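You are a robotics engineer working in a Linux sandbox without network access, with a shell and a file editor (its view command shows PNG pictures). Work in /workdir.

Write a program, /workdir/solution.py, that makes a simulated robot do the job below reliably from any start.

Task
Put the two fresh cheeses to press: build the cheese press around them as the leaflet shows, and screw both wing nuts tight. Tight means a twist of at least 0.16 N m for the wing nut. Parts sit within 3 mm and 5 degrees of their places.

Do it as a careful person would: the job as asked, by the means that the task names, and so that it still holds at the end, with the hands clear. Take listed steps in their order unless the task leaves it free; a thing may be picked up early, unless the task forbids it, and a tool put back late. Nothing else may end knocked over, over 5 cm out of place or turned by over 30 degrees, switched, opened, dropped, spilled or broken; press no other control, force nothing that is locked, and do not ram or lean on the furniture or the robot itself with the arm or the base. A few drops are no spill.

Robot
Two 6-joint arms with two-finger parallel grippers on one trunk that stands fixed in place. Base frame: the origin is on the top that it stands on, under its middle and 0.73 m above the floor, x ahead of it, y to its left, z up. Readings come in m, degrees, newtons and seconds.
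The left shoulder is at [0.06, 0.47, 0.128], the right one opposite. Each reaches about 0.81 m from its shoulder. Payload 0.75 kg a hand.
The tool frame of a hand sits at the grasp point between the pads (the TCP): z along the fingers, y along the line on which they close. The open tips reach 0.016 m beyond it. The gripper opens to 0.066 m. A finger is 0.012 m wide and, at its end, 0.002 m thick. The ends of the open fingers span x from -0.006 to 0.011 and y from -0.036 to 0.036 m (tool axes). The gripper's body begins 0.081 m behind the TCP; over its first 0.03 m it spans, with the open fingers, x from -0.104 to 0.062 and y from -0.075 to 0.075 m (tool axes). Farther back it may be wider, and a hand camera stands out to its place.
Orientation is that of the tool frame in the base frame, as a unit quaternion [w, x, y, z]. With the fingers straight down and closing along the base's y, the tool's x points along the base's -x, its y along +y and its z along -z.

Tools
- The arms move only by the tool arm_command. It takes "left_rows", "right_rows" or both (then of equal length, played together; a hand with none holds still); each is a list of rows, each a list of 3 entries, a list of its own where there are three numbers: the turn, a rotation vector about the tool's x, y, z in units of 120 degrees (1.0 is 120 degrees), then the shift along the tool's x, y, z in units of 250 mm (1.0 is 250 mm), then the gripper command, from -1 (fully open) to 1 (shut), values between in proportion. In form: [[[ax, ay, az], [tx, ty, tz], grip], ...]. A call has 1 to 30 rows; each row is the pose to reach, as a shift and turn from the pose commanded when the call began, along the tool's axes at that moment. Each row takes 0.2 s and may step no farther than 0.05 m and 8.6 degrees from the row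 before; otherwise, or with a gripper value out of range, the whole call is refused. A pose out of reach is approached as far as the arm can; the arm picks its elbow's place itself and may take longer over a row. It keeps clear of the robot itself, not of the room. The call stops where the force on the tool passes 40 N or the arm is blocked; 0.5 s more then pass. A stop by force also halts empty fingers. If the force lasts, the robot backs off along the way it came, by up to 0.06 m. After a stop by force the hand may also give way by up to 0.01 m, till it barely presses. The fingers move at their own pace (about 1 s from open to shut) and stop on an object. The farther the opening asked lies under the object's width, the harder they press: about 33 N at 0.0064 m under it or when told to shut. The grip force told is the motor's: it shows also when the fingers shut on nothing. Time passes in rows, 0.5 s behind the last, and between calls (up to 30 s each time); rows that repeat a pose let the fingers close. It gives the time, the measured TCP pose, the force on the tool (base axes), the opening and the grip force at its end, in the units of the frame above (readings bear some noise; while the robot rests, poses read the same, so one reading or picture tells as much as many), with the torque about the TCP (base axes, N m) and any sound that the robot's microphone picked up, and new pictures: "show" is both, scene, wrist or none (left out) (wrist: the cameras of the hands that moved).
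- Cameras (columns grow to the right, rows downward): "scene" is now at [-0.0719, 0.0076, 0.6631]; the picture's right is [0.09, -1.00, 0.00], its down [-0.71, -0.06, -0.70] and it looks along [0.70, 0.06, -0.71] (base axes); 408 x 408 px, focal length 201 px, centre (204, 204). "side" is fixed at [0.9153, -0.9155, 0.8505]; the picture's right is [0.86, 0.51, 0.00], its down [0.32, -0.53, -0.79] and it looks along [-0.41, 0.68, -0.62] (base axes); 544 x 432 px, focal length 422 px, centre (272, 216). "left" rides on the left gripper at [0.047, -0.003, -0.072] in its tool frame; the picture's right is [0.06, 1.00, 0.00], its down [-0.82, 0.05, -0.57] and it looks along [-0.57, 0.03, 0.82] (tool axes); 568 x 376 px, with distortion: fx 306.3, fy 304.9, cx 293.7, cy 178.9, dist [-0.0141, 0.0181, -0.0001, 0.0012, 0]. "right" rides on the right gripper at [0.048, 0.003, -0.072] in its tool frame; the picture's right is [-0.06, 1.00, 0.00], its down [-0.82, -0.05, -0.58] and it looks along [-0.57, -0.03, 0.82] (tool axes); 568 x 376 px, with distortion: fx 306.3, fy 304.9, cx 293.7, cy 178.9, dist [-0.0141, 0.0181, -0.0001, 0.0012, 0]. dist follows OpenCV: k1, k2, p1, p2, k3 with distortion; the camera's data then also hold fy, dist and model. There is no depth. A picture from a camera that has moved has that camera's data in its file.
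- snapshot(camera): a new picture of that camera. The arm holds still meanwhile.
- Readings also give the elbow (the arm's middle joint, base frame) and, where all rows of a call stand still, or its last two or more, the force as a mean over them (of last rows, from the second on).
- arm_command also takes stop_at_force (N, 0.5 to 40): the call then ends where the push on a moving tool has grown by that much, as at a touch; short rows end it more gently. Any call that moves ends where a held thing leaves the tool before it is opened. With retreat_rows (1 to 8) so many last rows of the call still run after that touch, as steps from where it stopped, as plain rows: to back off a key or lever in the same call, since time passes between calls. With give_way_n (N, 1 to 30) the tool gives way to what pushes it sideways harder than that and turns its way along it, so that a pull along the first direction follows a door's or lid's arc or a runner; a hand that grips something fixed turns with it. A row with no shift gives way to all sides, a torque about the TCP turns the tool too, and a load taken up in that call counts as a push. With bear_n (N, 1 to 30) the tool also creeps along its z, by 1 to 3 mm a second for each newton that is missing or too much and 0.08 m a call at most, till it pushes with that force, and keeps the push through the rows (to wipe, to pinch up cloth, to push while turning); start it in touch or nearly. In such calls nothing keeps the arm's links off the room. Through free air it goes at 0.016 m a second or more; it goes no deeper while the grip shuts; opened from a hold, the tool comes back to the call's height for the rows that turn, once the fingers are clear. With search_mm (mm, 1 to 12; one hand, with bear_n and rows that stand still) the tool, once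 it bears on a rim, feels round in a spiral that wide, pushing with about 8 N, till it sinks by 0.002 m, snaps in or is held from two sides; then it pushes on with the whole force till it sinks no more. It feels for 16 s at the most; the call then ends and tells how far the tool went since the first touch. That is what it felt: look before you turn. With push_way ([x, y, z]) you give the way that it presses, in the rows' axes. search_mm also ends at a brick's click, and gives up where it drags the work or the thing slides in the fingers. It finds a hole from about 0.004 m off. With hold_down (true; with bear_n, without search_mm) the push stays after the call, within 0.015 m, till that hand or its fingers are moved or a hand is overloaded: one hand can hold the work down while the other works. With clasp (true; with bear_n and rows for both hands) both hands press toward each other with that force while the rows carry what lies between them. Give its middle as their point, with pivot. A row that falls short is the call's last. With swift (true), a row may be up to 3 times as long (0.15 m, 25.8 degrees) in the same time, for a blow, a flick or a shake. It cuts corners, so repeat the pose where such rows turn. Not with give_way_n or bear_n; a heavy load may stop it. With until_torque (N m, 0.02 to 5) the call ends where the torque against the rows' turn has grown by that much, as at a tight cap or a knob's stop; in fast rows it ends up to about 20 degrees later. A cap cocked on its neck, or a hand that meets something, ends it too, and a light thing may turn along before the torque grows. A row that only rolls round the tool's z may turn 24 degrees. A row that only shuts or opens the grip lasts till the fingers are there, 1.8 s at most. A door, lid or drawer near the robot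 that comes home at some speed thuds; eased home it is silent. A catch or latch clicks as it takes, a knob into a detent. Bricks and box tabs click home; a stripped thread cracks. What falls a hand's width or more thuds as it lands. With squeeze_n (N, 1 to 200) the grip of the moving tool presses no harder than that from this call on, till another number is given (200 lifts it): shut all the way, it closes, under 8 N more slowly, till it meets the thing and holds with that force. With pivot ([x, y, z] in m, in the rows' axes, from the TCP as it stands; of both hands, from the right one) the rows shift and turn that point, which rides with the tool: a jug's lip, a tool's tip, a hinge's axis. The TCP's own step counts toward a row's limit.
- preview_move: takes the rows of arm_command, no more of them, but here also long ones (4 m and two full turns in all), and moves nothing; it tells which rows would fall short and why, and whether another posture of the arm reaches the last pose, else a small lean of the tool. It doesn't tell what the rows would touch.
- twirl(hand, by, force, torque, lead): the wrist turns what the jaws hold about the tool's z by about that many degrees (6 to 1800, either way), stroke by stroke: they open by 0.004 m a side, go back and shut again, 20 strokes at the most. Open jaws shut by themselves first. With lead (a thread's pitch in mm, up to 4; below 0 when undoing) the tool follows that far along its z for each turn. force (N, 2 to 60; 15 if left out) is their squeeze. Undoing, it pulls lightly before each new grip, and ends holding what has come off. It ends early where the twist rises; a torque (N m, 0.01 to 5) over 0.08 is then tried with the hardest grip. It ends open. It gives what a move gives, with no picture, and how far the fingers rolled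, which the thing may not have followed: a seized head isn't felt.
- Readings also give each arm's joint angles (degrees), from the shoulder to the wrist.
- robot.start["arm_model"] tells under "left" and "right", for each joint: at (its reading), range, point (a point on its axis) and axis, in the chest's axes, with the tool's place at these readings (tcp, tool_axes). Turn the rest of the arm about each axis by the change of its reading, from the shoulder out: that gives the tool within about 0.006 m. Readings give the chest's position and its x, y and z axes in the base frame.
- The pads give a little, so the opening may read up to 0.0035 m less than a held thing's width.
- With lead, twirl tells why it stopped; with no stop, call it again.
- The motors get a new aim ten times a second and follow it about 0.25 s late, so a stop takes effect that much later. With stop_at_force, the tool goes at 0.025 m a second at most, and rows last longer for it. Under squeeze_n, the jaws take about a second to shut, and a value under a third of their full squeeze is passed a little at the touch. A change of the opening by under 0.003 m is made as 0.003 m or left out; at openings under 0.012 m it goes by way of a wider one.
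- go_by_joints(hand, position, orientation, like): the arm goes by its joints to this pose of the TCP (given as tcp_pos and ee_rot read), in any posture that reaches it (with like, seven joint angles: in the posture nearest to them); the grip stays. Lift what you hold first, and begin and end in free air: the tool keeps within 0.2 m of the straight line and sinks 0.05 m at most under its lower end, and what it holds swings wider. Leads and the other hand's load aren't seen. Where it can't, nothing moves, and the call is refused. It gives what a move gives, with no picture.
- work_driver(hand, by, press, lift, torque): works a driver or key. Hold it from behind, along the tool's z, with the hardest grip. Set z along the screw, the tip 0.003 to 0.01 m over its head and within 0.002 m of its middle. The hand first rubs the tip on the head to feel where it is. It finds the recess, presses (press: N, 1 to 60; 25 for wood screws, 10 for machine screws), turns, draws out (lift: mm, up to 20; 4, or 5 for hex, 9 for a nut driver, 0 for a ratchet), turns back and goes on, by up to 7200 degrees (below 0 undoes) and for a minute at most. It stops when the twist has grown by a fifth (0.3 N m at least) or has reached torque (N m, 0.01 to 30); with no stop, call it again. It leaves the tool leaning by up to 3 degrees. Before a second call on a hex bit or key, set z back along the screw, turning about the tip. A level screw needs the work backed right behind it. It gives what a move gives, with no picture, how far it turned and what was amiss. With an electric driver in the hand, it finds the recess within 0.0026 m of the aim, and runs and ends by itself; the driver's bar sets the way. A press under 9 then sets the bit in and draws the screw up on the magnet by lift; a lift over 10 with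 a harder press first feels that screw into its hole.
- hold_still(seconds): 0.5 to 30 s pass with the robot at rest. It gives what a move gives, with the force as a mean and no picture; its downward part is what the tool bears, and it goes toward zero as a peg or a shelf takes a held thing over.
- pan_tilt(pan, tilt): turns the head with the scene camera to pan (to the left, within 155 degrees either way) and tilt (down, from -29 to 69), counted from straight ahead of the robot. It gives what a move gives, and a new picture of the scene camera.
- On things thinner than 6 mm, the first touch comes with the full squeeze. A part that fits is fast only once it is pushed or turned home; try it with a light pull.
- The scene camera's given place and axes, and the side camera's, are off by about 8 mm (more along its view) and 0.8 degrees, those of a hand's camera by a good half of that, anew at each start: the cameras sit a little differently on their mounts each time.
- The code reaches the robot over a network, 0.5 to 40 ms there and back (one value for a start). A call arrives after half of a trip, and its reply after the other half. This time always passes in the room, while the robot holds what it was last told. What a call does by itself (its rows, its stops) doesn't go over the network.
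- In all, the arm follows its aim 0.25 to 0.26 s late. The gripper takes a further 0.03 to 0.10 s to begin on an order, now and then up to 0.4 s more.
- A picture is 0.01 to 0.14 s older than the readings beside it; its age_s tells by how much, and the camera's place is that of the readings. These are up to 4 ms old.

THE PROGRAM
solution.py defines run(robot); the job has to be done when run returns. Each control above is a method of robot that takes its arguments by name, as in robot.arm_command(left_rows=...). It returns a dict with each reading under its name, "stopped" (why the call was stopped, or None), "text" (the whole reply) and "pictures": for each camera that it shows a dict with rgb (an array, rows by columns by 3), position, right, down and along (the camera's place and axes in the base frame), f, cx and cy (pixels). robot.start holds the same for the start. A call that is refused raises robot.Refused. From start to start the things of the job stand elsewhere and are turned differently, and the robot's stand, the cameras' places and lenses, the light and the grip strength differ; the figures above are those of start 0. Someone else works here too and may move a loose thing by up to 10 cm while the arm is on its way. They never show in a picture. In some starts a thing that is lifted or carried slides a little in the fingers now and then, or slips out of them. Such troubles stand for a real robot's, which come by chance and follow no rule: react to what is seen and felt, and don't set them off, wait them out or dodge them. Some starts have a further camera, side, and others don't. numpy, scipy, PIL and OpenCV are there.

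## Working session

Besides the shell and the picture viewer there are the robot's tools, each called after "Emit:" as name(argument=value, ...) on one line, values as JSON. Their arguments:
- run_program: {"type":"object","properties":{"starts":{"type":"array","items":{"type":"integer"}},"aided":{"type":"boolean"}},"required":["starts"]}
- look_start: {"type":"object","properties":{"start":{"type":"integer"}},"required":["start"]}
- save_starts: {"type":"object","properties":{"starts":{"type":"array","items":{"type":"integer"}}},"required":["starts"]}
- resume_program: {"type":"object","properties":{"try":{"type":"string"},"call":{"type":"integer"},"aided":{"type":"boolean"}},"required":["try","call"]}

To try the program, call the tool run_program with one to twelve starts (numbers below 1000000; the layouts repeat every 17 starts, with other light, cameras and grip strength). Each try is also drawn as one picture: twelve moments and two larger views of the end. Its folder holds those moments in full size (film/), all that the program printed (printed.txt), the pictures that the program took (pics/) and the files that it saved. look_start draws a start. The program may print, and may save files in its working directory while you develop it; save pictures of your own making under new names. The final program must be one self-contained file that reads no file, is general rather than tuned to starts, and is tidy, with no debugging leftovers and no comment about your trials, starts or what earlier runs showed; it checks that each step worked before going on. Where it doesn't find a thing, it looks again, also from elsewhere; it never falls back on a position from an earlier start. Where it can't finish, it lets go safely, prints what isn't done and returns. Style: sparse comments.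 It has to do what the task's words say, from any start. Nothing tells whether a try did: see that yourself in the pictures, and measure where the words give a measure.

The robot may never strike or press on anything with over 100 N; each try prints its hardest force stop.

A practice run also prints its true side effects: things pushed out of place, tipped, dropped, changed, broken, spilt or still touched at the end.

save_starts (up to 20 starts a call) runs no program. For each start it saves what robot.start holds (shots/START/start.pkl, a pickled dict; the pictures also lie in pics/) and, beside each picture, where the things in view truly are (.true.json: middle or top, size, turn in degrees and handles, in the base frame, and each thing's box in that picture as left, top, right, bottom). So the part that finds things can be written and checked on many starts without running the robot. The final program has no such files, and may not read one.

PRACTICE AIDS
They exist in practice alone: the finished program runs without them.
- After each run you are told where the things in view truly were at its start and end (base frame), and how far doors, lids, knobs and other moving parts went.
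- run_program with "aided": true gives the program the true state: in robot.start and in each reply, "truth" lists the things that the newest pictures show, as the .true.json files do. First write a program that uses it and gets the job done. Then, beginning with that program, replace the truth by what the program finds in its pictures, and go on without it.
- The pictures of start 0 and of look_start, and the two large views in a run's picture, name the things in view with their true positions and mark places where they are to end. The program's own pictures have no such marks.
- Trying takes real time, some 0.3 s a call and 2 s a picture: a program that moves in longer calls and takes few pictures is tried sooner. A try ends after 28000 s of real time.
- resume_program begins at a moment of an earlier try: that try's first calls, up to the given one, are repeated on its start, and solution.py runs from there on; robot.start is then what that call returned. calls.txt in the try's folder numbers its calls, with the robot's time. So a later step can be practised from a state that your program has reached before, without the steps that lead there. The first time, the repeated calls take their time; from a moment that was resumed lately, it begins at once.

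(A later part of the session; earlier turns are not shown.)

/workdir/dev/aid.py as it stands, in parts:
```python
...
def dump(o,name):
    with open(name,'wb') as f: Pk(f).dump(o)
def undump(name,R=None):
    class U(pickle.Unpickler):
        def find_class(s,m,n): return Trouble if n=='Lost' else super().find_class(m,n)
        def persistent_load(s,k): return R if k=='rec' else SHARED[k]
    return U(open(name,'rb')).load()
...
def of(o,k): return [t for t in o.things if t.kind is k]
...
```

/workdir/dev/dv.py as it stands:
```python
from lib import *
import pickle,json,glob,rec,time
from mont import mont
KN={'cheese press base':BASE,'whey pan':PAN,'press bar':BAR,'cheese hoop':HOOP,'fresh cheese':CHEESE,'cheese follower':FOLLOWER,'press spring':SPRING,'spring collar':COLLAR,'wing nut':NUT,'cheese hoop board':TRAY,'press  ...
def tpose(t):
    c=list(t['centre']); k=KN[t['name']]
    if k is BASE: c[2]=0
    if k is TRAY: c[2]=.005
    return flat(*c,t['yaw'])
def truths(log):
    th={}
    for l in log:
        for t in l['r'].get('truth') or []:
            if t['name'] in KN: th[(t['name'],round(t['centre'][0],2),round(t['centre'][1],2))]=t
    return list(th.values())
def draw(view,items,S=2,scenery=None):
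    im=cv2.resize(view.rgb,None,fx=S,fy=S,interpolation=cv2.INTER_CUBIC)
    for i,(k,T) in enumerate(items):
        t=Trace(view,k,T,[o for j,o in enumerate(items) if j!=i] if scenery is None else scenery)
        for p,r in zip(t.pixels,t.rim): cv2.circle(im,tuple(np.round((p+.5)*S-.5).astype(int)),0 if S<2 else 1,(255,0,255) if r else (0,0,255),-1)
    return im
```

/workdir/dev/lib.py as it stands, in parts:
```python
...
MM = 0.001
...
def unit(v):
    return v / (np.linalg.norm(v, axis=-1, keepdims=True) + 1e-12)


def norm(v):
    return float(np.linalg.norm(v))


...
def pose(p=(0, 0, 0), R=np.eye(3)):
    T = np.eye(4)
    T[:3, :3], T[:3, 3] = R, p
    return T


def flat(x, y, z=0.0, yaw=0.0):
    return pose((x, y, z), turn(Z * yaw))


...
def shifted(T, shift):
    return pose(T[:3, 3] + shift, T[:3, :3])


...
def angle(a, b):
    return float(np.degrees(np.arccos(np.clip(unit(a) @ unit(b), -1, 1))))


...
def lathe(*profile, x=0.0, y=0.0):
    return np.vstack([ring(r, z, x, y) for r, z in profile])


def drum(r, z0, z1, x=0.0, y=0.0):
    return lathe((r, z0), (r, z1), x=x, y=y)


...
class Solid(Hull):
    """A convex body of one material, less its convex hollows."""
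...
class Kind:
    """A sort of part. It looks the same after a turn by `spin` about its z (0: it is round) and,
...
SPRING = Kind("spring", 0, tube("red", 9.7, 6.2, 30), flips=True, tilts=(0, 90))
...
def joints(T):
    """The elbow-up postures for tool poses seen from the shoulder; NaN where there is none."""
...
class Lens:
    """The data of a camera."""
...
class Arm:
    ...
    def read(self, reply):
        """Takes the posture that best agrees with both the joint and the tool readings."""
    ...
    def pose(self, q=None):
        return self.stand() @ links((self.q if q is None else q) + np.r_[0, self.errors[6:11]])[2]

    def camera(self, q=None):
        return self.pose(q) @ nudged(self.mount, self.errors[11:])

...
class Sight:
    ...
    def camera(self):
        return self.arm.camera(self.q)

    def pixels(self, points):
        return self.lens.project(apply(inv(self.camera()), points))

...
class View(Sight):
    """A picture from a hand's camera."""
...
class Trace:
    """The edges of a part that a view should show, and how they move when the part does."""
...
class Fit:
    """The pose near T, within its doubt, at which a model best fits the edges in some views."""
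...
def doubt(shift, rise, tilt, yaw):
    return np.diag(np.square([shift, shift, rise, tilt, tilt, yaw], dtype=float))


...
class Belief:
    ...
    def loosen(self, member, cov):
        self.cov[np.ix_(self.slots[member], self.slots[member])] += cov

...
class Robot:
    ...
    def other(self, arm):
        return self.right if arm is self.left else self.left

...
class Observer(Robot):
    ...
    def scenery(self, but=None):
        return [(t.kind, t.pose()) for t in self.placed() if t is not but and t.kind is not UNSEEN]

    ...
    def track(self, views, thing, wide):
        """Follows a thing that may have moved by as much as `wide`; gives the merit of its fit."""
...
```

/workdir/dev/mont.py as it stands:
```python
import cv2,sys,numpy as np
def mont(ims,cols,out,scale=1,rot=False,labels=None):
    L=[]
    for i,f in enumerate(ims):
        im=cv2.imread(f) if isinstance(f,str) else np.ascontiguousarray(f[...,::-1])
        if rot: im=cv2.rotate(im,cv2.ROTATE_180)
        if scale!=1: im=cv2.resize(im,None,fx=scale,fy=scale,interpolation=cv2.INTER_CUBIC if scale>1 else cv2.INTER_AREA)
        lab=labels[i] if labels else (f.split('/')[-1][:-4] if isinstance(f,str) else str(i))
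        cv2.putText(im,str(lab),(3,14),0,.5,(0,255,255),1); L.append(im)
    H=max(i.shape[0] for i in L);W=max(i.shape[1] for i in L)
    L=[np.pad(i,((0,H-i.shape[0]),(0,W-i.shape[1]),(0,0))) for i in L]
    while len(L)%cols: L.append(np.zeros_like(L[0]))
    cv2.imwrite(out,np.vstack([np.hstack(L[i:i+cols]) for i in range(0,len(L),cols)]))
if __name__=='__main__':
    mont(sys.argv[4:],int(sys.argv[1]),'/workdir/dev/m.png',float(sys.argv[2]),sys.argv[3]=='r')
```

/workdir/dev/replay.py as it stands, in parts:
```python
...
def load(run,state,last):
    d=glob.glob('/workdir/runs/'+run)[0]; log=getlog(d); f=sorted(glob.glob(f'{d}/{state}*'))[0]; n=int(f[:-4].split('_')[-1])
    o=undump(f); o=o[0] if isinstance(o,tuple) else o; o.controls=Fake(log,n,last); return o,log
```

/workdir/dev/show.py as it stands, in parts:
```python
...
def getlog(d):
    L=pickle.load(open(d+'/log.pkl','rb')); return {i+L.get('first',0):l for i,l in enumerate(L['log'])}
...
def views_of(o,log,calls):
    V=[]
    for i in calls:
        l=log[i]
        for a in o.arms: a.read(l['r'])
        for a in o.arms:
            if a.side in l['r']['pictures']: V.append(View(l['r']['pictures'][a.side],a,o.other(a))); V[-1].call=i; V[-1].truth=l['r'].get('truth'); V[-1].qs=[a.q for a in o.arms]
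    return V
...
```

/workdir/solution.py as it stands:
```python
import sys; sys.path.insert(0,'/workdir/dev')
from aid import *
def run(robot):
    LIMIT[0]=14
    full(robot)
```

```bash
cd /workdir/dev; cp final.py ../solution.py; awk '/^== 9 /{f=1} f' ../runs/070_start204/notes.txt | cut -c1-170 | head -120; grep -c RECOVER ../runs/070_start204/notes.txt; grep RECOVER ../runs/070_start204/notes.txt
```

```text
== 9 spring call 269
      shifted spring [ 89.9 103.5  92. ] [ 0.5 -0.7 -1.1 -0.4  0.9  0. ]
   inspect 0.89 1
   direct 6.39 right
   approach 0.71 [-0.2  0.1  0.7 -0.  -1.8 -0. ]
   approach 0.67 [-0.2  0.   0.7  0.  -1.9  0. ]
   width 18.7
   hold 0.66 1
   picked [ 0.3 -0.   0.6 -0.2  2.9 -0.3]
/lib.py", line 1820, in insert call 279
   RECOVER the spring cannot be put in as it is held
   hold 0.68 1
   set down 0.79 [528.  48.  15.] [-0.1 -0.5 -0.6  1.4 -1.  -0. ]
== 9 spring call 290
   inspect 0.62 1
   direct 1.3 left
   approach 0.81 [ 0.1 -0.  -0.  -0.4  0.3 -0.1]
   approach 0.91 [ 0.2 -0.1 -0.  -1.1  0.5 -0.1]
   width 18.9
   hold 0.66 1
   picked [-0.2 -0.2  1.1  0.8  0.5  0.5]
   hold 0.64 1
      base [87.2 26.7]
      base [84.9 26.7 85.4 21.8]
   hold 0.63 2
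      look [ 0.5 -0.2 57.4 -0.1 -0.3  0.1]
   hover [-0.5 -0.1  1.9  0.   0.3 -0. ] [ -28.    9.   91.  -27.   74. -105.]
   probe 0.0 [ 0.7  0.4 -8.3  0.2 -0.   0.2]
      base [92.9 25.  92.  19.6]
      shifted spring [63.4 69.4 81.5] [ 0.1  1.7  3.   7.3 -0.8 -0. ]
   hold 0.65 2
      look [ 0.8  1.7 43.   6.  -0.2  0.2]
   aside 1.8 above -0.9
      base [70.6 33.4 95.1 17.9]
      shifted spring [75.9 70.9 86.9] [0.1 0.6 1.  2.2 0.2 0.1]
   hold 0.81 2
      look [ 1.3  1.2 20.5  2.3  0.2  0.3]
   hover [ 1.3  1.   4.3  0.1 -0.1  0.1] [-25.   9. 100. -38.  66. -93.]
   probe 0.0 [ 1.2  0.8 -6.5 -0.3 -0.3  0.3]
      base [74.2 29.4 88.6 17.7]
   hold 0.81 2
      look [ 1.2  0.1  9.1 -1.2 -0.6  0.5]
   aside 1.2 above -0.7
   down  [ 2.4 -0.4  0.9 -0.1 -0.4  0. ]
      base [86.5 28.8 77.5 30.3 92.2 17.6]
   confirm 0.56 0.63 aside 1.8 height -2.3 [ 1.9 -0.7  0.1 -0.   0.2 -0. ] [ 1.7 -0.6 -2.5 -0.7  0.1  0. ]
   took 100s cpu 8s
== 10 spring call 320
   inspect 0.74 1
   direct 1.3 right
   approach 0.93 [ 0.  -0.   0.   0.  -0.3 -0. ]
   approach 0.84 [ 0.1 -0.1  0.   0.1 -0.3 -0. ]
   width 18.7
   hold 0.80 1
   picked [ 0.5 -0.2 -0.7  0.7 -0.2  0.3]
      shifted spring [ 96.4 102.   87.7] [-0.1 -0.1 -0.4 -0.3  0.4  0. ]
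   hold 0.66 1
      base [87.4 22.6]
      base [85.  23.9 75.3 39.9]
   hold 0.67 2
      look [ 0.7  0.9 57.   0.2 -0.   0.1]
   hover [-1.2  0.3  2.7 -0.1  0.1  0.1] [  59.   21.   71.   -8.   69. -152.]
   probe 0.0 [  0.4  -0.1 -10.1  -0.2  -0.   -0.2]
      base [87.8 21.4 76.2 33.6]
   hold 0.76 2
      look [ 0.  -1.6 42.  -0.8  0.4 -0.3]
   aside 1.6 above -2.9
      base [84.3 19.7 72.9 34.7]
   hold 0.70 2
      look [ 0.7 -1.  22.2 -1.4 -0.4 -0.3]
   hover [ 0.3 -1.7  1.8 -0.4  0.  -0. ] [  58.   21.   79.   -7.   59. -151.]
   probe 0.0 [  0.4  -1.6 -10.   -0.2   0.2   0. ]
      base [87.6 18.6 84.2 36.6]
   hold 0.68 2
      look [ 0.5 -1.5  5.8 -1.9  1.1 -0.3]
   aside 1.6 above -3.9
   down  [ 0.8 -0.6  0.5 -0.   0.1 -0.2]
      base [77.9 37.3 81.7 33.8 89.7 19.4]
   confirm 0.64 0.72 aside 3.1 height -2.4 [ 1.4  2.5 -0.3 -0.1 -0.1 -0. ] [ 1.3  2.8 -2.6  1.2 -0.1 -0. ]
      base [87.8 17.5 70.4 44. ]
   confirm 0.53 0.62 aside 2.8 height -0.4 [ 1.   2.7 -0.3 -0.   0.   0. ] [ 1.1  2.6 -0.6 -1.1  0.3 -0. ]
lib.py", line 1859, in confirm call 355
   RECOVER the spring is not in its seat
== 10 spring call 359
   inspect 0.63 1
   direct 0.99 right
   approach 0.82 [ 0.2 -0.4 -0.1 -0.6 -0.4  0. ]
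   approach 0.79 [ 0.2 -0.4 -0.4 -0.6 -0.4  0. ]
   width 18.9
   hold 0.74 1
   picked [-0.1 -0.   0.2  0.2  0.2  0.1]
   hold 0.73 1
      base [92.5 22.6]
      base [84.8 23.6 86.3 25.1]
   hold 0.75 2
      look [ 0.5  0.4 58.   0.3 -0.2 -0. ]
   hover [ 0.1  0.4  3.7 -0.  -0.   0. ] [  58.   23.   67.   -7.   72. -153.]
   probe 0.0 [ 0.4 -0.7 -6.6 -0.2 -0.1 -0.1]
      base [85.9 21.4 87.  24.2]
   hold 0.74 2
      look [ 0.9 -0.7 45.9 -1.1  0.8 -0.8]
   aside 1.2 above 1.1
      base [86.8 23.3 87.6 22.3]
   hold 0.66 2
      look [-1.5 -0.5 55.5 -0.   0.1  0.3]
   hover [-0.5  0.2  3.1 -0.2  0.1  0. ] [  59.   22.   69.   -7.   70. -153.]
   probe 0.0 [-0.8  0.  -8.4  0.   0.1 -0.1]
      base [89.  20.8 84.8 25.3]
   hold 0.69 2
      look [-0.7  0.1 42.4 -0.1  0.4 -1.2]
   aside 0.7 above -2.5
      base [82.8 19.2 63.4 33.3]
   hold 0.66 2
      look [ 0.   0.6 22.1 -0.3 -0.5 -0.3]
   hover [-0.3  0.   3.5 -0.  -0.1 -0. ] [  58.   22.   76.   -7.   63. -154.]
   probe 0.0 [ 0.8 -0.4 -6.5 -0.  -0.2  0.2]
      base [84.2 19.2 68.5 33.2]
   hold 0.62 2
      look [ 0.2 -1.9  8.1 -6.2  0.2 -0.7]
   aside 1.9 above -0.9
3
   RECOVER the spring cannot be put in as it is held
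   RECOVER the spring is not in its seat
   RECOVER a wing nut is not where it should be
```

```bash
cd /workdir/runs; grep -l "has moved" */notes.txt */printed.txt 2>/dev/null | tail -40; grep -h "RECOVER.*has moved" 0[5-7]*/notes.txt | sort | uniq -c
```

```text
048_start136/notes.txt
048_start138/notes.txt
051_start141/notes.txt
059_start160/notes.txt
059_start163/notes.txt
067_start194/notes.txt
030_start106/printed.txt
039_start111/printed.txt
040_start135/printed.txt
068_start204/printed.txt
      1    RECOVER the bar has moved
      3    RECOVER the spring has moved
```

```bash
cd /workdir/dev; export OMP_NUM_THREADS=1 OPENBLAS_NUM_THREADS=1; cat show.py | head -60; cat > t107.py <<'F'
from show import *
import json
o=undump('/workdir/runs/070_start204/state_9_290.pkl')
d='/workdir/runs/068_start204/pics/'
arm=o.left
def view(n,width):
    J=json.load(open(f'{d}{n}_left.json')); J['rgb']=cv2.imread(f'{d}{n}_left.png')[:,:,::-1].copy()
    cam=Lens(J).pose; tool=cam@inv(arm.mount)
    arm.q=joints(shifted(tool,-arm.shoulder)); arm.width=width
    return View(J,arm,o.right)
sp=min(of(o,SPRING),key=lambda t:norm(t.pose()[:3,3]-[.52,.04,0]))
print(sp.pose()[:3,3])
o.right.q=PARKED*1.0
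o.things=[t for t in o.things if t.kind in (SPRING,TRAY,LEAFLET)]
o.lay(sp,flat(.522,.044,.015))
for n in (415,418,424,427,433,437,443,446,455,459,465,468,474,476,486,489):
    insp=n in (415,424,433,443,455,465,474,486)
    v=view(n,0.0659 if insp else 0.0354)
    o.belief.loosen(arm, np.diag(ARM_DRIFT ** 2))
    m=o.track([v],sp,doubt(5,1,2,8) if insp else doubt(5,1,2,6))
    print(n,'inspect' if insp else 'approach',round(m,2),sp.pose()[:3,3]/MM,angle(sp.pose()[:3,2],Z))
F
python t107.py
```

```text
"""show.py run start trouble_call call,call.. : the views of some calls under the belief at a trouble"""
from aid import *
import sys
def getlog(d):
    L=pickle.load(open(d+'/log.pkl','rb')); return {i+L.get('first',0):l for i,l in enumerate(L['log'])}
def at(d,name):
    x=undump(glob.glob(f'{d}/{name}')[0]); return x[0] if isinstance(x,tuple) else x
def views_of(o,log,calls):
    V=[]
    for i in calls:
        l=log[i]
        for a in o.arms: a.read(l['r'])
        for a in o.arms:
            if a.side in l['r']['pictures']: V.append(View(l['r']['pictures'][a.side],a,o.other(a))); V[-1].call=i; V[-1].truth=l['r'].get('truth'); V[-1].qs=[a.q for a in o.arms]
    return V
def pic(o,v,S=1):
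    for a,q in zip(o.arms,v.qs): a.q=q
    it=[(t.kind,t.pose()) for t in o.things if t.kind not in (LEAFLET,UNSEEN)]
    im=draw(v,it,2); return cv2.resize(im,None,fx=S/2,fy=S/2,interpolation=cv2.INTER_AREA)
if __name__=='__main__':
    ims=[];lab=[]
    for spec in sys.argv[1:]:
        run,name,calls=spec.split(':'); d=glob.glob('/workdir/runs/'+run)[0]; o=at(d,name+'*'); log=getlog(d); a,b=map(int,calls.split('-'))
        for v in views_of(o,log,range(a,b+1)): ims.append(pic(o,v)); lab.append(f'{run[-3:]} {v.call} {v.arm.side[0]} {v.q.round().astype(int)}')
    mont(ims,3 if len(ims)>4 else 2,'m.png',labels=lab)
[0.53 0.05 0.01]
415 inspect 0.55 [524.62  43.1   14.6 ] 0.25488510284830396
418 approach 0.91 [524.55  42.36  14.36] 0.29366463498778494
      shifted spring [68.5 89.  88.5] [-1.5 -8.8 -2.8  0.3 -0.2  0. ]
424 inspect 0.73 [522.94  32.52  10.89] 2.084935780552222
      shifted spring [  5.2 118.4 119.2] [ 1.6 10.3  1.2 -1.7  0.4 -0. ]
427 approach 0.94 [524.53  42.84  12.48] 0.5265765997909927
      shifted spring [74.3 89.7 94.1] [ -1.5 -10.6  -1.6   0.4  -0.    0. ]
433 inspect 0.73 [522.89  31.61  10.43] 1.903414373496739
      shifted spring [  4.1 114.6 114.5] [ 2.  11.8  1.3 -1.7  0.2 -0. ]
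437 approach 0.93 [524.86  43.39  12.19] 0.44573755219131567
      shifted spring [74.6 91.9 90.2] [ -1.6 -10.5  -1.5   0.2  -0.3   0. ]
443 inspect 0.71 [523.15  32.21  10.47] 2.3914560309326944
      shifted spring [  3.8 110.1 110.8] [ 1.9 12.2  0.6 -0.3 -0.2 -0. ]
446 approach 0.93 [524.83  44.13  11.59] 0.5601726118291052
      shifted spring [68.8 92.3 92.9] [ -1.7 -11.8  -1.1   0.1  -0.6  -0. ]
455 inspect 0.71 [522.99  31.86  10.33] 1.4800295613720804
      shifted spring [  4.1 114.6 114.9] [ 2.1 11.8  1.6 -1.1  0.4 -0. ]
459 approach 0.9 [525.    43.73  12.47] 0.4454826280682545
      shifted spring [69.4 93.9 94.1] [ -1.9 -10.8  -1.6   0.5  -0.4   0. ]
465 inspect 0.74 [523.07  32.28  10.59] 1.7404962317209733
      shifted spring [  3.7 116.2 119.8] [ 2.2 11.6  1.3 -1.2  0.1 -0. ]
468 approach 0.94 [525.21  43.88  12.4 ] 0.7883354120262215
      shifted spring [67.4 95.5 97.2] [ -2.4 -11.3  -1.9   0.4  -0.2   0. ]
474 inspect 0.73 [522.75  31.88  10.17] 2.1058812623614678
      shifted spring [  3.8 103.4 105.9] [ 4.1  9.7  1.  -3.6 -0.3 -0.1]
476 approach 0.84 [526.52  41.9   11.9 ] 3.6282719856925794
      shifted spring [74.7 94.6 95.6] [-3.7 -9.1 -1.5  0.5  1.3 -0.1]
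486 inspect 0.71 [522.75  32.17  10.13] 0.872333126051037
      shifted spring [  4.1 115.9 116.3] [ 2.5 11.1  1.3  0.1 -0.5  0. ]
489 approach 0.91 [525.19  43.35  11.81] 1.1669566472149642
```

```bash
cd /workdir/dev; export OMP_NUM_THREADS=1 OPENBLAS_NUM_THREADS=1; grep -n "def draw" -A16 dv.py; cat > t108.py <<'F'
exec(open('t107.py').read().split('for n in')[0])
ims=[]
for n in (424,433,476,516):
    v=view(n,0.0659 if n<470 else .035)
    for T in (flat(.5246,.0428,.0146),None):
        f=Fit([v],SPRING,flat(.5246,.0428,.0146),doubt(.3,.3,.3,.3) if T is not None else doubt(5,1,2,8),[])
        c=v.pixels(f.pose[None,:3,3])[0].astype(int); S=6
        im=cv2.resize(v.rgb[max(c[1]-45,0):,c[0]-35:c[0]+35][:90],None,fx=S,fy=S,interpolation=cv2.INTER_CUBIC)
        t=Trace(v,SPRING,f.pose,[])
        for p in t.pixels: cv2.circle(im,tuple(((p-[c[0]-35,max(c[1]-45,0)]+.5)*S).astype(int)),2,(0,255,255),-1)
        ims.append(im[:,:,::-1]); print(n,f.merit,f.pose[:3,3]/MM)
cv2.imwrite('m.png',np.vstack([np.hstack(ims[0::2]),np.hstack(ims[1::2])]))
F
python t108.py
```

```text
16:def draw(view,items,S=2,scenery=None):
17-    im=cv2.resize(view.rgb,None,fx=S,fy=S,interpolation=cv2.INTER_CUBIC)
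18-    for i,(k,T) in enumerate(items):
19-        t=Trace(view,k,T,[o for j,o in enumerate(items) if j!=i] if scenery is None else scenery)
20-        for p,r in zip(t.pixels,t.rim): cv2.circle(im,tuple(np.round((p+.5)*S-.5).astype(int)),0 if S<2 else 1,(255,0,255) if r else (0,0,255),-1)
21-    return im
[0.53 0.05 0.01]
424 0.5001051087757882 [524.81  43.06  13.78]
424 0.6529356856502657 [523.13  34.7   11.55]
433 0.5044999124825215 [524.82  42.91  14.09]
433 0.6895148196716071 [523.04  33.16  11.08]
476 0.7493755480223566 [524.45  43.12  14.27]
476 0.8215936853112676 [525.39  41.39  12.97]
516 0.7145720156401207 [524.44  42.91  14.27]
516 0.7853604696004983 [525.54  39.21  12.  ]
```

View /workdir/dev/m.png

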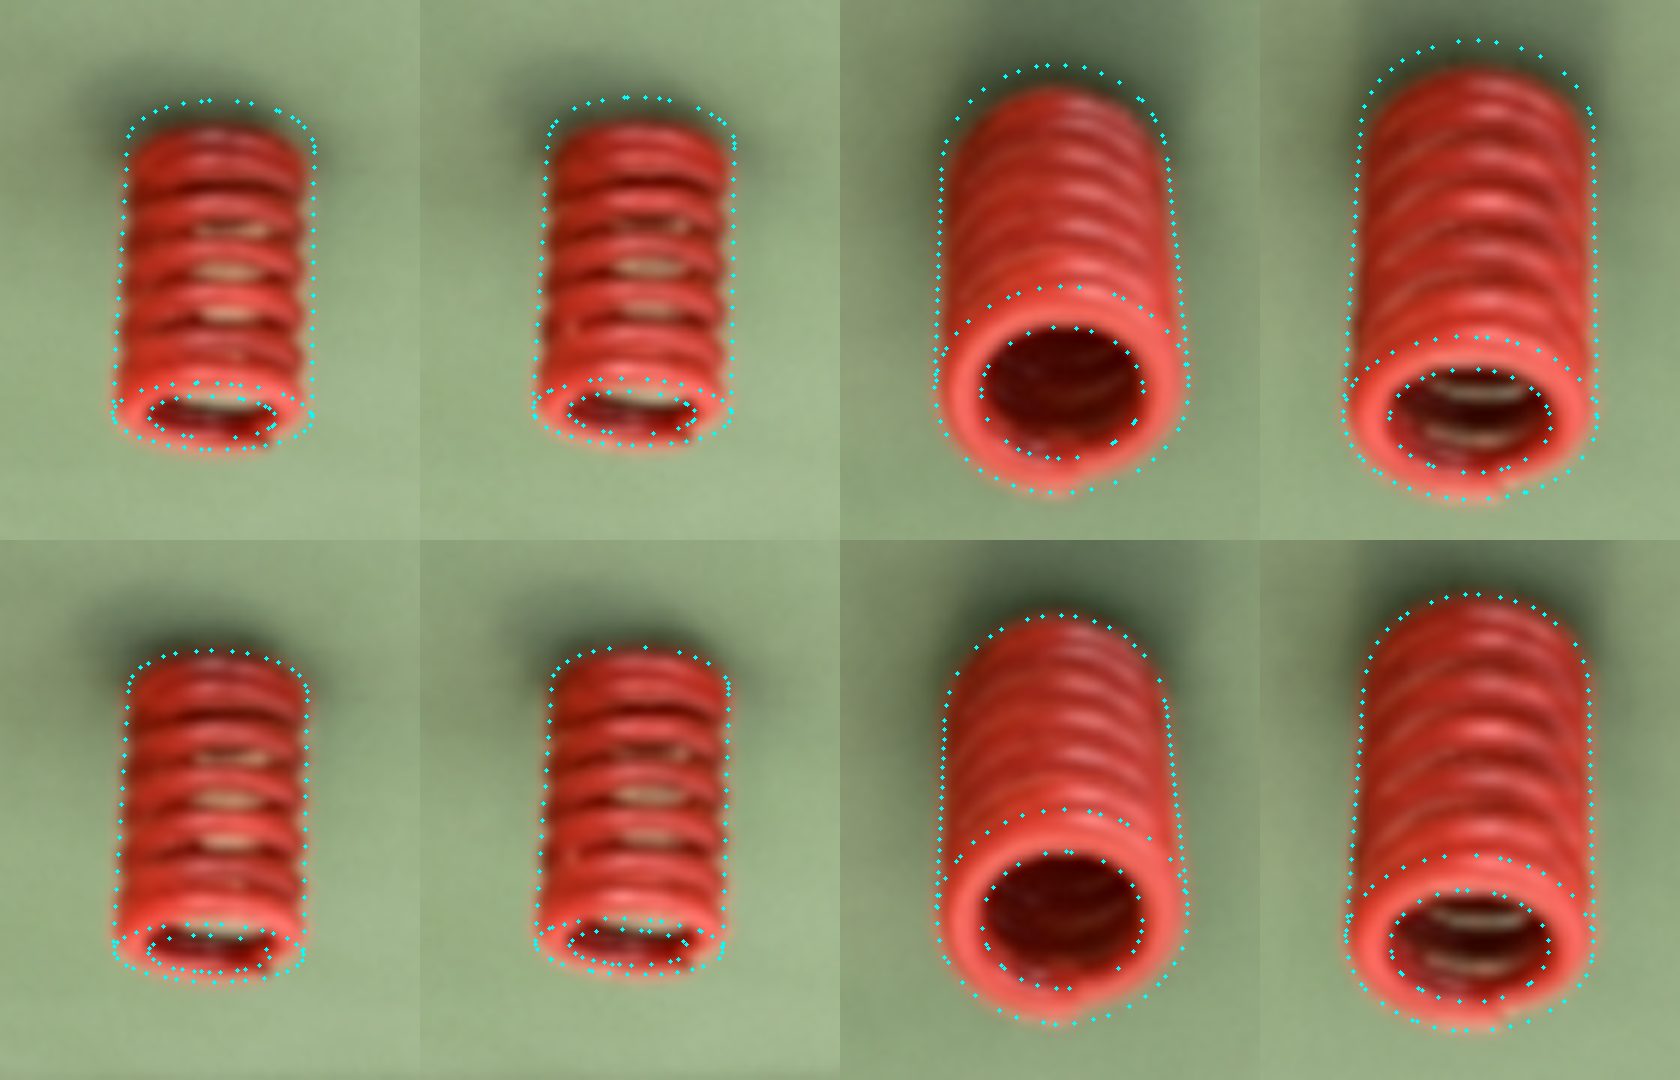

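```bash
cd /workdir/dev; cat src/b_shapes.py; sed -n 1,15p dv.py; ls -d ../runs/06[4-7]*/log.pkl | wc -l; ls ../runs/*/log.pkl | tail -60 | tr '\n' ' '; df -h /workdir | tail -1
```

```text
# ---------------------------------------------------------------- shapes

def ring(r, z, x=0.0, y=0.0, n=32):
    a = np.arange(n) * 2 * np.pi / n
    r = r * (1 + 1 / np.cos(np.pi / n)) / 2
    return np.c_[x + r * np.cos(a), y + r * np.sin(a), np.full(n, z)] * MM


def lathe(*profile, x=0.0, y=0.0):
    return np.vstack([ring(r, z, x, y) for r, z in profile])


def drum(r, z0, z1, x=0.0, y=0.0):
    return lathe((r, z0), (r, z1), x=x, y=y)


def slab(length, width, z0, z1, corner=0.0):
    dx, dy = length / 2 - corner, width / 2 - corner
    return np.vstack([ring(corner, z, sx * dx, sy * dy, 20)
                      for z in (z0, z1) for sx in (-1, 1) for sy in (-1, 1)])


def mirrored(points, axis):
    return points * (1 - 2 * axis)


class Hull:
    def __init__(self, points):
        hull = ConvexHull(points)
        self.corners = points[hull.vertices]
        self.planes = np.unique(hull.equations.round(6), axis=0)
        face = np.repeat(np.arange(len(hull.simplices)), 3)
        k = np.tile(np.arange(3), len(hull.simplices))
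        other = hull.neighbors[face, k]
        n1, n2 = hull.equations[face, :3], hull.equations[other, :3]
        bend = (n1 * n2).sum(1)
        keep = (face < other) & (bend < 0.9999)
        self.a = points[hull.simplices[face, (k + 1) % 3]][keep]
        self.b = points[hull.simplices[face, (k + 2) % 3]][keep]
        self.n1, self.n2, self.sharp = n1[keep], n2[keep], bend[keep] < 0.5
        self.centre = (points.min(0) + points.max(0)) / 2
        self.radius = np.linalg.norm(points - self.centre, axis=1).max()

    def span(self, eye, rays, grow):
        """The stretch of each ray (0 at the eye, 1 at its end) that lies inside."""
        height = self.planes[:, :3] @ eye + self.planes[:, 3] - grow
        rate = rays @ self.planes[:, :3].T
        t = -height / np.where(np.abs(rate) < 1e-12, 1e-12, rate)
        return np.where(rate < 0, t, 0).max(1), np.where(rate >= 0, t, 1).min(1).clip(max=1)

    def depth(self, points):
        return (points @ self.planes[:, :3].T + self.planes[:, 3]).max(-1)


class Solid(Hull):
    """A convex body of one material, less its convex hollows."""

    def __init__(self, skin, points, *hollows):
        super().__init__(points)
        self.skin, self.hollows = skin, [Hull(h) for h in hollows]
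        self.walls = [h.planes[np.abs(h.planes[:, None] - self.planes).max(2).min(1) > 1e-5]
                      for h in self.hollows]

    def distance(self, points):
        return np.max([self.depth(points)] + [-(points @ w[:, :3].T + w[:, 3]).max(-1)
                                              for w in self.walls], axis=0)

    def entry(self, eye, rays):
        """Where along each ray it first meets the body; 1 if it misses."""
        t0, t1 = self.span(eye, rays, 0)
        for hollow in self.hollows:
            h0, h1 = hollow.span(eye, rays, 0.01 * MM)
            t0 = np.where((h0 <= t0) & (h1 > t0), h1, t0)
        return np.where(t0 < t1, t0, 1)

    def hides(self, eye, points):
        rays = points - eye
        length, centre = np.linalg.norm(rays, axis=1), self.centre - eye
        hidden = centre @ centre - (rays @ centre / length) ** 2 < self.radius ** 2
        near = rays[hidden]
        if not len(near):
            return hidden
        t0, t1 = self.span(eye, near, -0.15 * MM)
        inside = t1 - t0
        for hollow in self.hollows:
            h0, h1 = hollow.span(eye, near, 0.15 * MM)
            inside -= np.clip(np.minimum(t1, h1) - np.maximum(t0, h0), 0, None)
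        hidden[hidden] = inside * length[hidden] > 0.1 * MM
        return hidden

    def frame(self, spacing):
        """Points along the sharp edges."""
        points = np.vstack([np.linspace(a, b, int(norm(b - a) / spacing) + 2)
                            for a, b in zip(self.a[self.sharp], self.b[self.sharp])] + [self.corners])
        return points[np.unique(np.rint(points / spacing), axis=0, return_index=True)[1]]

    def outline(self, eye, spacing):
        """Points on the outline and the sharp edges: place, direction, outward side, is outline."""
        found = []
        for hull in [self] + self.hollows:
            front1 = ((eye - hull.a) * hull.n1).sum(1) > 0
            front2 = ((eye - hull.a) * hull.n2).sum(1) > 0
            if hull is self:
                rim = front1 != front2
                use, side = rim | (hull.sharp & front1), hull.n1 + hull.n2
            else:
                use = hull.sharp & (self.depth(hull.a) > -1e-5) & (self.depth(hull.b) > -1e-5)
                side = -np.where(np.abs(hull.n1[:, 2:]) < 0.5, hull.n1, hull.n2)
                rim = ((eye - hull.a) * side).sum(1) < 0
            a, along = hull.a[use], (hull.b - hull.a)[use]
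            ends = np.r_[0, np.cumsum(np.linalg.norm(along, axis=1))]
            at = np.arange(spacing / 2, ends[-1], spacing)
            i = np.searchsorted(ends, at) - 1
            t = (at - ends[i]) / (ends[i + 1] - ends[i])
            found.append((a[i] + along[i] * t[:, None], unit(along[i]), side[use][i], rim[use][i]))
        return [np.concatenate(column) for column in zip(*found)]


from lib import *
import pickle,json,glob,rec,time
from mont import mont
KN={'cheese press base':BASE,'whey pan':PAN,'press bar':BAR,'cheese hoop':HOOP,'fresh cheese':CHEESE,'cheese follower':FOLLOWER,'press spring':SPRING,'spring collar':COLLAR,'wing nut':NUT,'cheese hoop board':TRAY,'press bar board':TRAY}
def tpose(t):
    c=list(t['centre']); k=KN[t['name']]
    if k is BASE: c[2]=0
    if k is TRAY: c[2]=.005
    return flat(*c,t['yaw'])
def truths(log):
    th={}
    for l in log:
        for t in l['r'].get('truth') or []:
            if t['name'] in KN: th[(t['name'],round(t['centre'][0],2),round(t['centre'][1],2))]=t
    return list(th.values())
12
../runs/048_start137/log.pkl ../runs/048_start138/log.pkl ../runs/048_start139/log.pkl ../runs/048_start140/log.pkl ../runs/048_start142/log.pkl ../runs/048_start144/log.pkl ../runs/048_start145/log.pkl ../runs/049_start136/log.pkl ../runs/050_start136/log.pkl ../runs/051_start141/log.pkl ../runs/051_start143/log.pkl ../runs/051_start146/log.pkl ../runs/051_start147/log.pkl ../runs/051_start148/log.pkl ../runs/051_start149/log.pkl ../runs/051_start150/log.pkl ../runs/051_start151/log.pkl ../runs/051_start152/log.pkl ../runs/052_start143/log.pkl ../runs/053_start150/log.pkl ../runs/054_start152/log.pkl ../runs/055_start147/log.pkl ../runs/056_start147/log.pkl ../runs/057_start152/log.pkl ../runs/059_start155/log.pkl ../runs/059_start156/log.pkl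 ../runs/059_start157/log.pkl ../runs/059_start159/log.pkl ../runs/059_start160/log.pkl ../runs/059_start161/log.pkl ../runs/059_start162/log.pkl ../runs/059_start163/log.pkl ../runs/059_start164/log.pkl ../runs/059_start167/log.pkl ../runs/059_start169/log.pkl ../runs/060_start169/log.pkl ../runs/061_start159/log.pkl ../runs/062_start165/log.pkl ../runs/062_start166/log.pkl ../runs/062_start168/log.pkl ../runs/062_start170/log.pkl ../runs/062_start171/log.pkl ../runs/062_start172/log.pkl ../runs/062_start173/log.pkl ../runs/062_start174/log.pkl ../runs/062_start175/log.pkl ../runs/064_start172/log.pkl ../runs/065_start172/log.pkl ../runs/066_start172/log.pkl ../runs/067_start185/log.pkl ../runs/067_start186/log.pkl ../runs/067_start187/log.pkl ../runs/067_start188/log.pkl ../runs/067_start189/log.pkl ../runs/067_start190/log.pkl ../runs/067_start191/log.pkl ../runs/067_start192/log.pkl ../runs/067_start194/log.pkl ../runs/069_start204/log.pkl ../runs/070_start204/log.pkl /dev/vda        252G   22G   60G  27% /
```

```bash
cd /workdir/dev; export OMP_NUM_THREADS=1 OPENBLAS_NUM_THREADS=1; cat > t109.py <<'F'
from show import *
data=[]
for d in sorted(glob.glob('/workdir/runs/062_*')+glob.glob('/workdir/runs/067_*')+glob.glob('/workdir/runs/070_*')+glob.glob('/workdir/runs/059_*')):
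    if not os.path.exists(d+'/log.pkl'): continue
    log=getlog(d)
    st=sorted([(int(f[:-4].split('_')[-1]),f) for f in glob.glob(d+'/state_[0-9]*')])
    for (n,f),(n2,f2) in zip(st,st[1:]):
        i=int(os.path.basename(f).split('_')[1])
        if i not in (9,10): continue
        try: o=undump(f); o2=undump(f2)
        except Exception as e: print(f,e); continue
        for oo,calls,tag in ((o,range(n+1,n+8),'rest'),(o2,range(n2-3,n2+1),'after')):
          for c in calls:
            if c not in log or not log[c]['r'].get('pictures'): continue
            for v in views_of(oo,log,[c]):
                for t in v.truth or []:
                    if t['name']!='press spring': continue
                    z=t['centre'][2]
                    if min(abs(z-h) for h in (.015,.025,.125,.126))>.0012: continue
                    T=flat(*t['centre']); dist=norm(T[:3,3]-v.camera()[:3,3])
                    sc=[(k,S) for k,S in oo.scenery() if k is not SPRING]
                    if dist>.27 or dist<.09: continue
                    tr=Trace(v,SPRING,T,sc)
                    if tr.share<.6: continue
                    a=v.arm
                    data.append(dict(run=d[-12:],call=c,rgb=v.rgb,side=a.side,qs=v.qs,state=f if oo is o else f2,widths=[x.width for x in oo.arms],T=T,tag='rod' if z>.1 else 'table'))
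    print(d,len(data),flush=True)
pickle.dump(data,open('springs.pkl','wb'))
F
python t109.py | tail -40; python - <<'F'
import pickle
D=pickle.load(open('/workdir/runs/070_start204/log.pkl','rb'))
print([t for t in D['log'][0]['r']['truth'] if 'spring' in t['name']][:1])
F
```

```text
/workdir/runs/059_start155 9
/workdir/runs/059_start156 22
/workdir/runs/059_start157 31
/workdir/runs/059_start159 44
/workdir/runs/059_start160 55
/workdir/runs/059_start161 67
/workdir/runs/059_start162 81
/workdir/runs/059_start163 93
/workdir/runs/059_start164 102
/workdir/runs/059_start167 116
/workdir/runs/059_start169 125
/workdir/runs/062_start165 139
/workdir/runs/062_start166 157
/workdir/runs/062_start168 174
/workdir/runs/062_start170 193
/workdir/runs/062_start171 205
/workdir/runs/062_start172 214
/workdir/runs/062_start173 228
/workdir/runs/062_start174 237
/workdir/runs/062_start175 248
/workdir/runs/067_start185 261
/workdir/runs/067_start186 270
/workdir/runs/067_start187 290
/workdir/runs/067_start188 302
/workdir/runs/067_start189 311
/workdir/runs/067_start190 325
/workdir/runs/067_start191 334
/workdir/runs/067_start192 345
/workdir/runs/067_start194 356
/workdir/runs/070_start204 378
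[{'name': 'press spring', 'centre': [0.598, -0.348, 0.025], 'size': [0.02, 0.02, 0.03], 'yaw': -118.0, 'tilt': 0, 'foot_top_z': [0.01, 0.04]}]
```

```bash
cd /workdir/dev; export OMP_NUM_THREADS=1 OPENBLAS_NUM_THREADS=1; cat > t110.py <<'F'
from show import *
data=pickle.load(open('springs.pkl','rb'))
def mk(prof,inner=6.2):
    h=max(z for r,z in prof)
    return Kind('spring',0,Solid('red',lathe(*[(r,s*z) for r,z in prof for s in (-1,1)]),drum(inner,-h,h)),flips=True,tilts=(0,90))
M=eval(sys.argv[1])
M={k:mk(*v) for k,v in M.items()}
res={k:[] for k in M}; cache={}
for x in data:
    if x['state'] not in cache: cache={x['state']:undump(x['state'])}
    o=cache[x['state']]
    for a,q,w in zip(o.arms,x['qs'],x['widths']): a.q=q; a.width=w
    a=o.left if x['side']=='left' else o.right
    v=View(dict(rgb=x['rgb']),a,o.other(a)); T=x['T']; ray=unit(T[:3,3]-v.camera()[:3,3]); dist=norm(T[:3,3]-v.camera()[:3,3])
    sc=[(k,S) for k,S in o.scenery() if k is not SPRING]
    for k,K in M.items():
        f=Fit([v],K,T,doubt(5,5,2,8),sc); e=(f.pose-T)[:3,3]/MM
        res[k].append([x['tag']=='rod',angle(-ray,Z),dist,e@ray,norm(e-ray*(e@ray)),f.merit,angle(f.pose[:3,2],Z)])
for k,r in res.items():
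    r=np.array(r); s=f'{k:10s}'
    for rod in (0,1):
        for lo,hi in ((0,30),(30,52),(52,100)):
            m=(r[:,0]==rod)&(r[:,1]>=lo)&(r[:,1]<hi)
            if m.sum(): s+=f' | n{m.sum()} {np.median(r[m,3]):+.1f}±{r[m,3].std():.1f} m{r[m,5].mean():.2f} t{np.median(r[m,6]):.1f}'
    print(s)
F
(python t110.py "dict(old=([(9.7,15)],),short=([(9.7,14.2)],),ch=([(9.7,13.3),(8.2,15)],))" > a.txt &
python t110.py "dict(ch2=([(9.7,12.5),(8.2,14.5)],),ch3=([(9.7,12.8),(9.2,14.2),(8,14.8)],),sh2=([(9.5,14)],))" > b.txt; wait); cat a.txt b.txt
```

```text
old        | n93 +1.1±1.3 m0.86 t0.7 | n87 +2.3±2.3 m0.80 t1.8 | n13 +9.0±2.7 m0.69 t2.8 | n97 +4.2±1.5 m0.81 t1.6 | n22 +4.1±2.9 m0.75 t1.2 | n66 +7.1±2.1 m0.71 t1.1
short      | n93 +0.5±1.6 m0.86 t0.9 | n87 +2.0±2.2 m0.80 t1.7 | n13 +6.3±2.8 m0.69 t2.3 | n97 +3.4±1.5 m0.81 t1.5 | n22 +3.4±2.6 m0.76 t1.7 | n66 +6.7±2.2 m0.71 t0.9
ch         | n93 -0.9±2.5 m0.88 t1.2 | n87 -0.4±2.4 m0.83 t2.6 | n13 +5.1±3.4 m0.68 t1.3 | n97 +2.4±1.7 m0.83 t1.4 | n22 +2.3±3.0 m0.78 t1.7 | n66 +5.7±2.3 m0.74 t1.1
ch2        | n93 -2.3±2.2 m0.88 t0.7 | n87 -1.8±2.9 m0.80 t1.2 | n13 +2.6±3.5 m0.65 t1.9 | n97 +2.0±1.9 m0.81 t0.8 | n22 +0.4±2.1 m0.76 t0.6 | n66 +4.7±2.9 m0.73 t0.8
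ch3        | n93 -1.6±1.8 m0.89 t1.0 | n87 -0.1±2.3 m0.84 t2.0 | n13 +4.6±3.3 m0.68 t1.3 | n97 +2.0±1.7 m0.82 t1.1 | n22 +2.0±3.3 m0.78 t1.1 | n66 +5.6±2.2 m0.74 t0.9
sh2        | n93 -1.5±2.9 m0.86 t1.3 | n87 -0.2±2.1 m0.80 t1.9 | n13 +4.0±2.6 m0.69 t2.0 | n97 +1.2±1.5 m0.81 t1.2 | n22 +1.0±3.1 m0.76 t1.8 | n66 +4.1±2.3 m0.72 t0.9
```

```bash
cd /workdir/dev; export OMP_NUM_THREADS=1 OPENBLAS_NUM_THREADS=1; (python t110.py "dict(a=([(9.5,12.5),(7.6,15)],),b=([(9.5,12.5),(7.6,15)],6.4),c=([(9.4,13),(8,14.5)],6.4),g=([(9.5,13.6),(6.5,15)],6.4))" > a.txt &
python t110.py "dict(d=([(9.4,14.2)],6.5),e=([(9.5,14)],6.5),f=([(9.4,12.8),(8.9,14.2),(7.8,15)],6.4),h=([(9.3,14.5)],6.4))" > b.txt; wait); cat a.txt b.txt
```

```text
a          | n93 -4.2±2.8 m0.87 t0.9 | n87 -3.7±3.0 m0.79 t2.1 | n13 +3.6±2.9 m0.66 t1.4 | n97 -0.5±1.6 m0.81 t0.7 | n22 -1.3±2.8 m0.76 t1.1 | n66 +1.4±2.5 m0.74 t0.9
b          | n93 -3.1±1.7 m0.86 t0.8 | n87 -2.9±3.2 m0.79 t1.6 | n13 +3.5±3.2 m0.67 t1.5 | n97 -0.1±1.7 m0.82 t0.6 | n22 -0.3±3.4 m0.76 t0.9 | n66 +1.7±2.6 m0.75 t0.8
c          | n93 -2.8±3.1 m0.87 t0.9 | n87 -3.0±2.3 m0.84 t1.6 | n13 +1.8±4.2 m0.68 t1.1 | n97 -0.8±1.4 m0.83 t0.6 | n22 -1.0±2.9 m0.81 t0.8 | n66 +0.4±2.4 m0.77 t0.6
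g          | n93 -1.2±1.5 m0.86 t1.3 | n87 -0.4±2.2 m0.80 t2.7 | n13 +3.7±4.0 m0.67 t1.2 | n97 +0.8±1.6 m0.82 t1.1 | n22 +1.2±3.3 m0.76 t2.0 | n66 +2.4±2.5 m0.73 t1.7
d          | n93 -0.4±2.2 m0.84 t1.1 | n87 +0.4±1.9 m0.81 t1.9 | n13 +4.2±2.9 m0.68 t2.3 | n97 +1.0±1.2 m0.80 t1.0 | n22 +1.1±2.9 m0.76 t1.6 | n66 +3.2±2.5 m0.72 t1.0
e          | n93 +0.2±2.5 m0.85 t1.0 | n87 +1.1±2.1 m0.82 t1.4 | n13 +4.4±2.9 m0.68 t1.9 | n97 +2.1±1.4 m0.81 t0.8 | n22 +2.1±3.0 m0.77 t1.5 | n66 +4.4±2.4 m0.72 t0.9
f          | n93 -3.5±2.6 m0.87 t1.0 | n87 -2.4±2.2 m0.83 t2.3 | n13 +3.0±3.1 m0.66 t1.5 | n97 -0.9±1.4 m0.82 t0.7 | n22 -0.3±3.1 m0.81 t1.5 | n66 +1.4±2.6 m0.76 t1.3
h          | n93 -1.5±2.8 m0.84 t1.6 | n87 -1.3±2.2 m0.79 t2.9 | n13 +3.7±2.7 m0.67 t2.3 | n97 +0.0±1.3 m0.80 t1.4 | n22 +0.3±2.8 m0.75 t2.5 | n66 +2.0±2.6 m0.71 t1.2
```

```bash
cd /workdir/dev; cmp final.py ../solution.py && echo "solution is the self-contained file"; export OMP_NUM_THREADS=1 OPENBLAS_NUM_THREADS=1; (python t110.py "dict(i=([(9.55,13),(8.1,14.6)],6.4),j=([(9.55,13),(7.9,15)],6.4),m=([(9.5,13.2),(8.2,14.6)],6.5))" > a.txt &
python t110.py "dict(k=([(9.5,13),(8,15)],6.5),l=([(9.5,13),(8,14.5)],6.5),n=([(9.45,13.3),(8.2,15)],6.5))" > b.txt; wait); cat a.txt b.txt; grep -n SPRING src/*.py
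```

```text
solution is the self-contained file
i          | n93 -1.6±2.1 m0.88 t0.8 | n87 -1.6±2.4 m0.83 t1.5 | n13 +3.5±3.9 m0.68 t1.5 | n97 +1.0±1.5 m0.83 t0.6 | n22 +0.1±2.9 m0.80 t0.7 | n66 +2.7±2.9 m0.76 t0.8
j          | n93 -1.9±1.8 m0.88 t0.9 | n87 -2.0±2.4 m0.82 t2.1 | n13 +4.4±3.4 m0.67 t1.2 | n97 +0.8±1.4 m0.83 t0.7 | n22 +0.3±2.9 m0.79 t1.4 | n66 +3.2±2.8 m0.76 t1.0
m          | n93 -1.1±2.4 m0.87 t0.9 | n87 -0.9±2.3 m0.84 t1.5 | n13 +2.5±3.9 m0.68 t1.7 | n97 +0.8±1.3 m0.84 t0.7 | n22 +0.7±3.0 m0.82 t0.9 | n66 +3.0±2.7 m0.77 t0.7
k          | n93 -1.8±2.7 m0.86 t0.9 | n87 -1.7±2.5 m0.81 t2.0 | n13 +3.8±3.3 m0.67 t0.7 | n97 +0.6±1.5 m0.83 t0.7 | n22 +0.4±2.9 m0.79 t1.2 | n66 +3.0±2.7 m0.76 t0.9
l          | n93 -1.4±2.4 m0.87 t0.8 | n87 -1.4±2.3 m0.83 t1.3 | n13 +2.5±3.9 m0.67 t1.6 | n97 +0.6±1.4 m0.83 t0.6 | n22 +0.1±3.0 m0.80 t0.7 | n66 +1.7±2.7 m0.76 t0.6
n          | n93 -1.7±2.3 m0.86 t1.0 | n87 -1.2±2.2 m0.83 t2.2 | n13 +3.2±3.5 m0.67 t1.3 | n97 +0.3±1.3 m0.84 t0.8 | n22 +0.6±3.3 m0.80 t1.7 | n66 +2.8±2.5 m0.76 t1.0
src/c_kinds.py:77:SPRING = Kind("spring", 0, tube("red", 9.7, 6.2, 30), flips=True, tilts=(0, 90))
src/h_seek.py:6:PARTS = [PAN, BAR, HOOP, HOOP, CHEESE, CHEESE, FOLLOWER, FOLLOWER, SPRING, SPRING, COLLAR, COLLAR, NUT, NUT]
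src/h_seek.py:7:SMALL = (SPRING, COLLAR, NUT)
src/i_grip.py:35:    SPRING: [Grip((0, 0, 3), 19.4, 4, 16, 12), Grip((0, 0, 6), 19.4, 2.5, 7, 12, twists=TWISTS, cost=1)],
src/j_press.py:14:        self.sure = (5.5 if kind is SPRING else 3) * MM  # how far past a ledge it has to be seen
src/j_press.py:55:                (SPRING, 125, [50.5, 15.5], 1.6), (COLLAR, 145, [20.5], 0.8), (NUT, 169, [2.5], 0.8))
```

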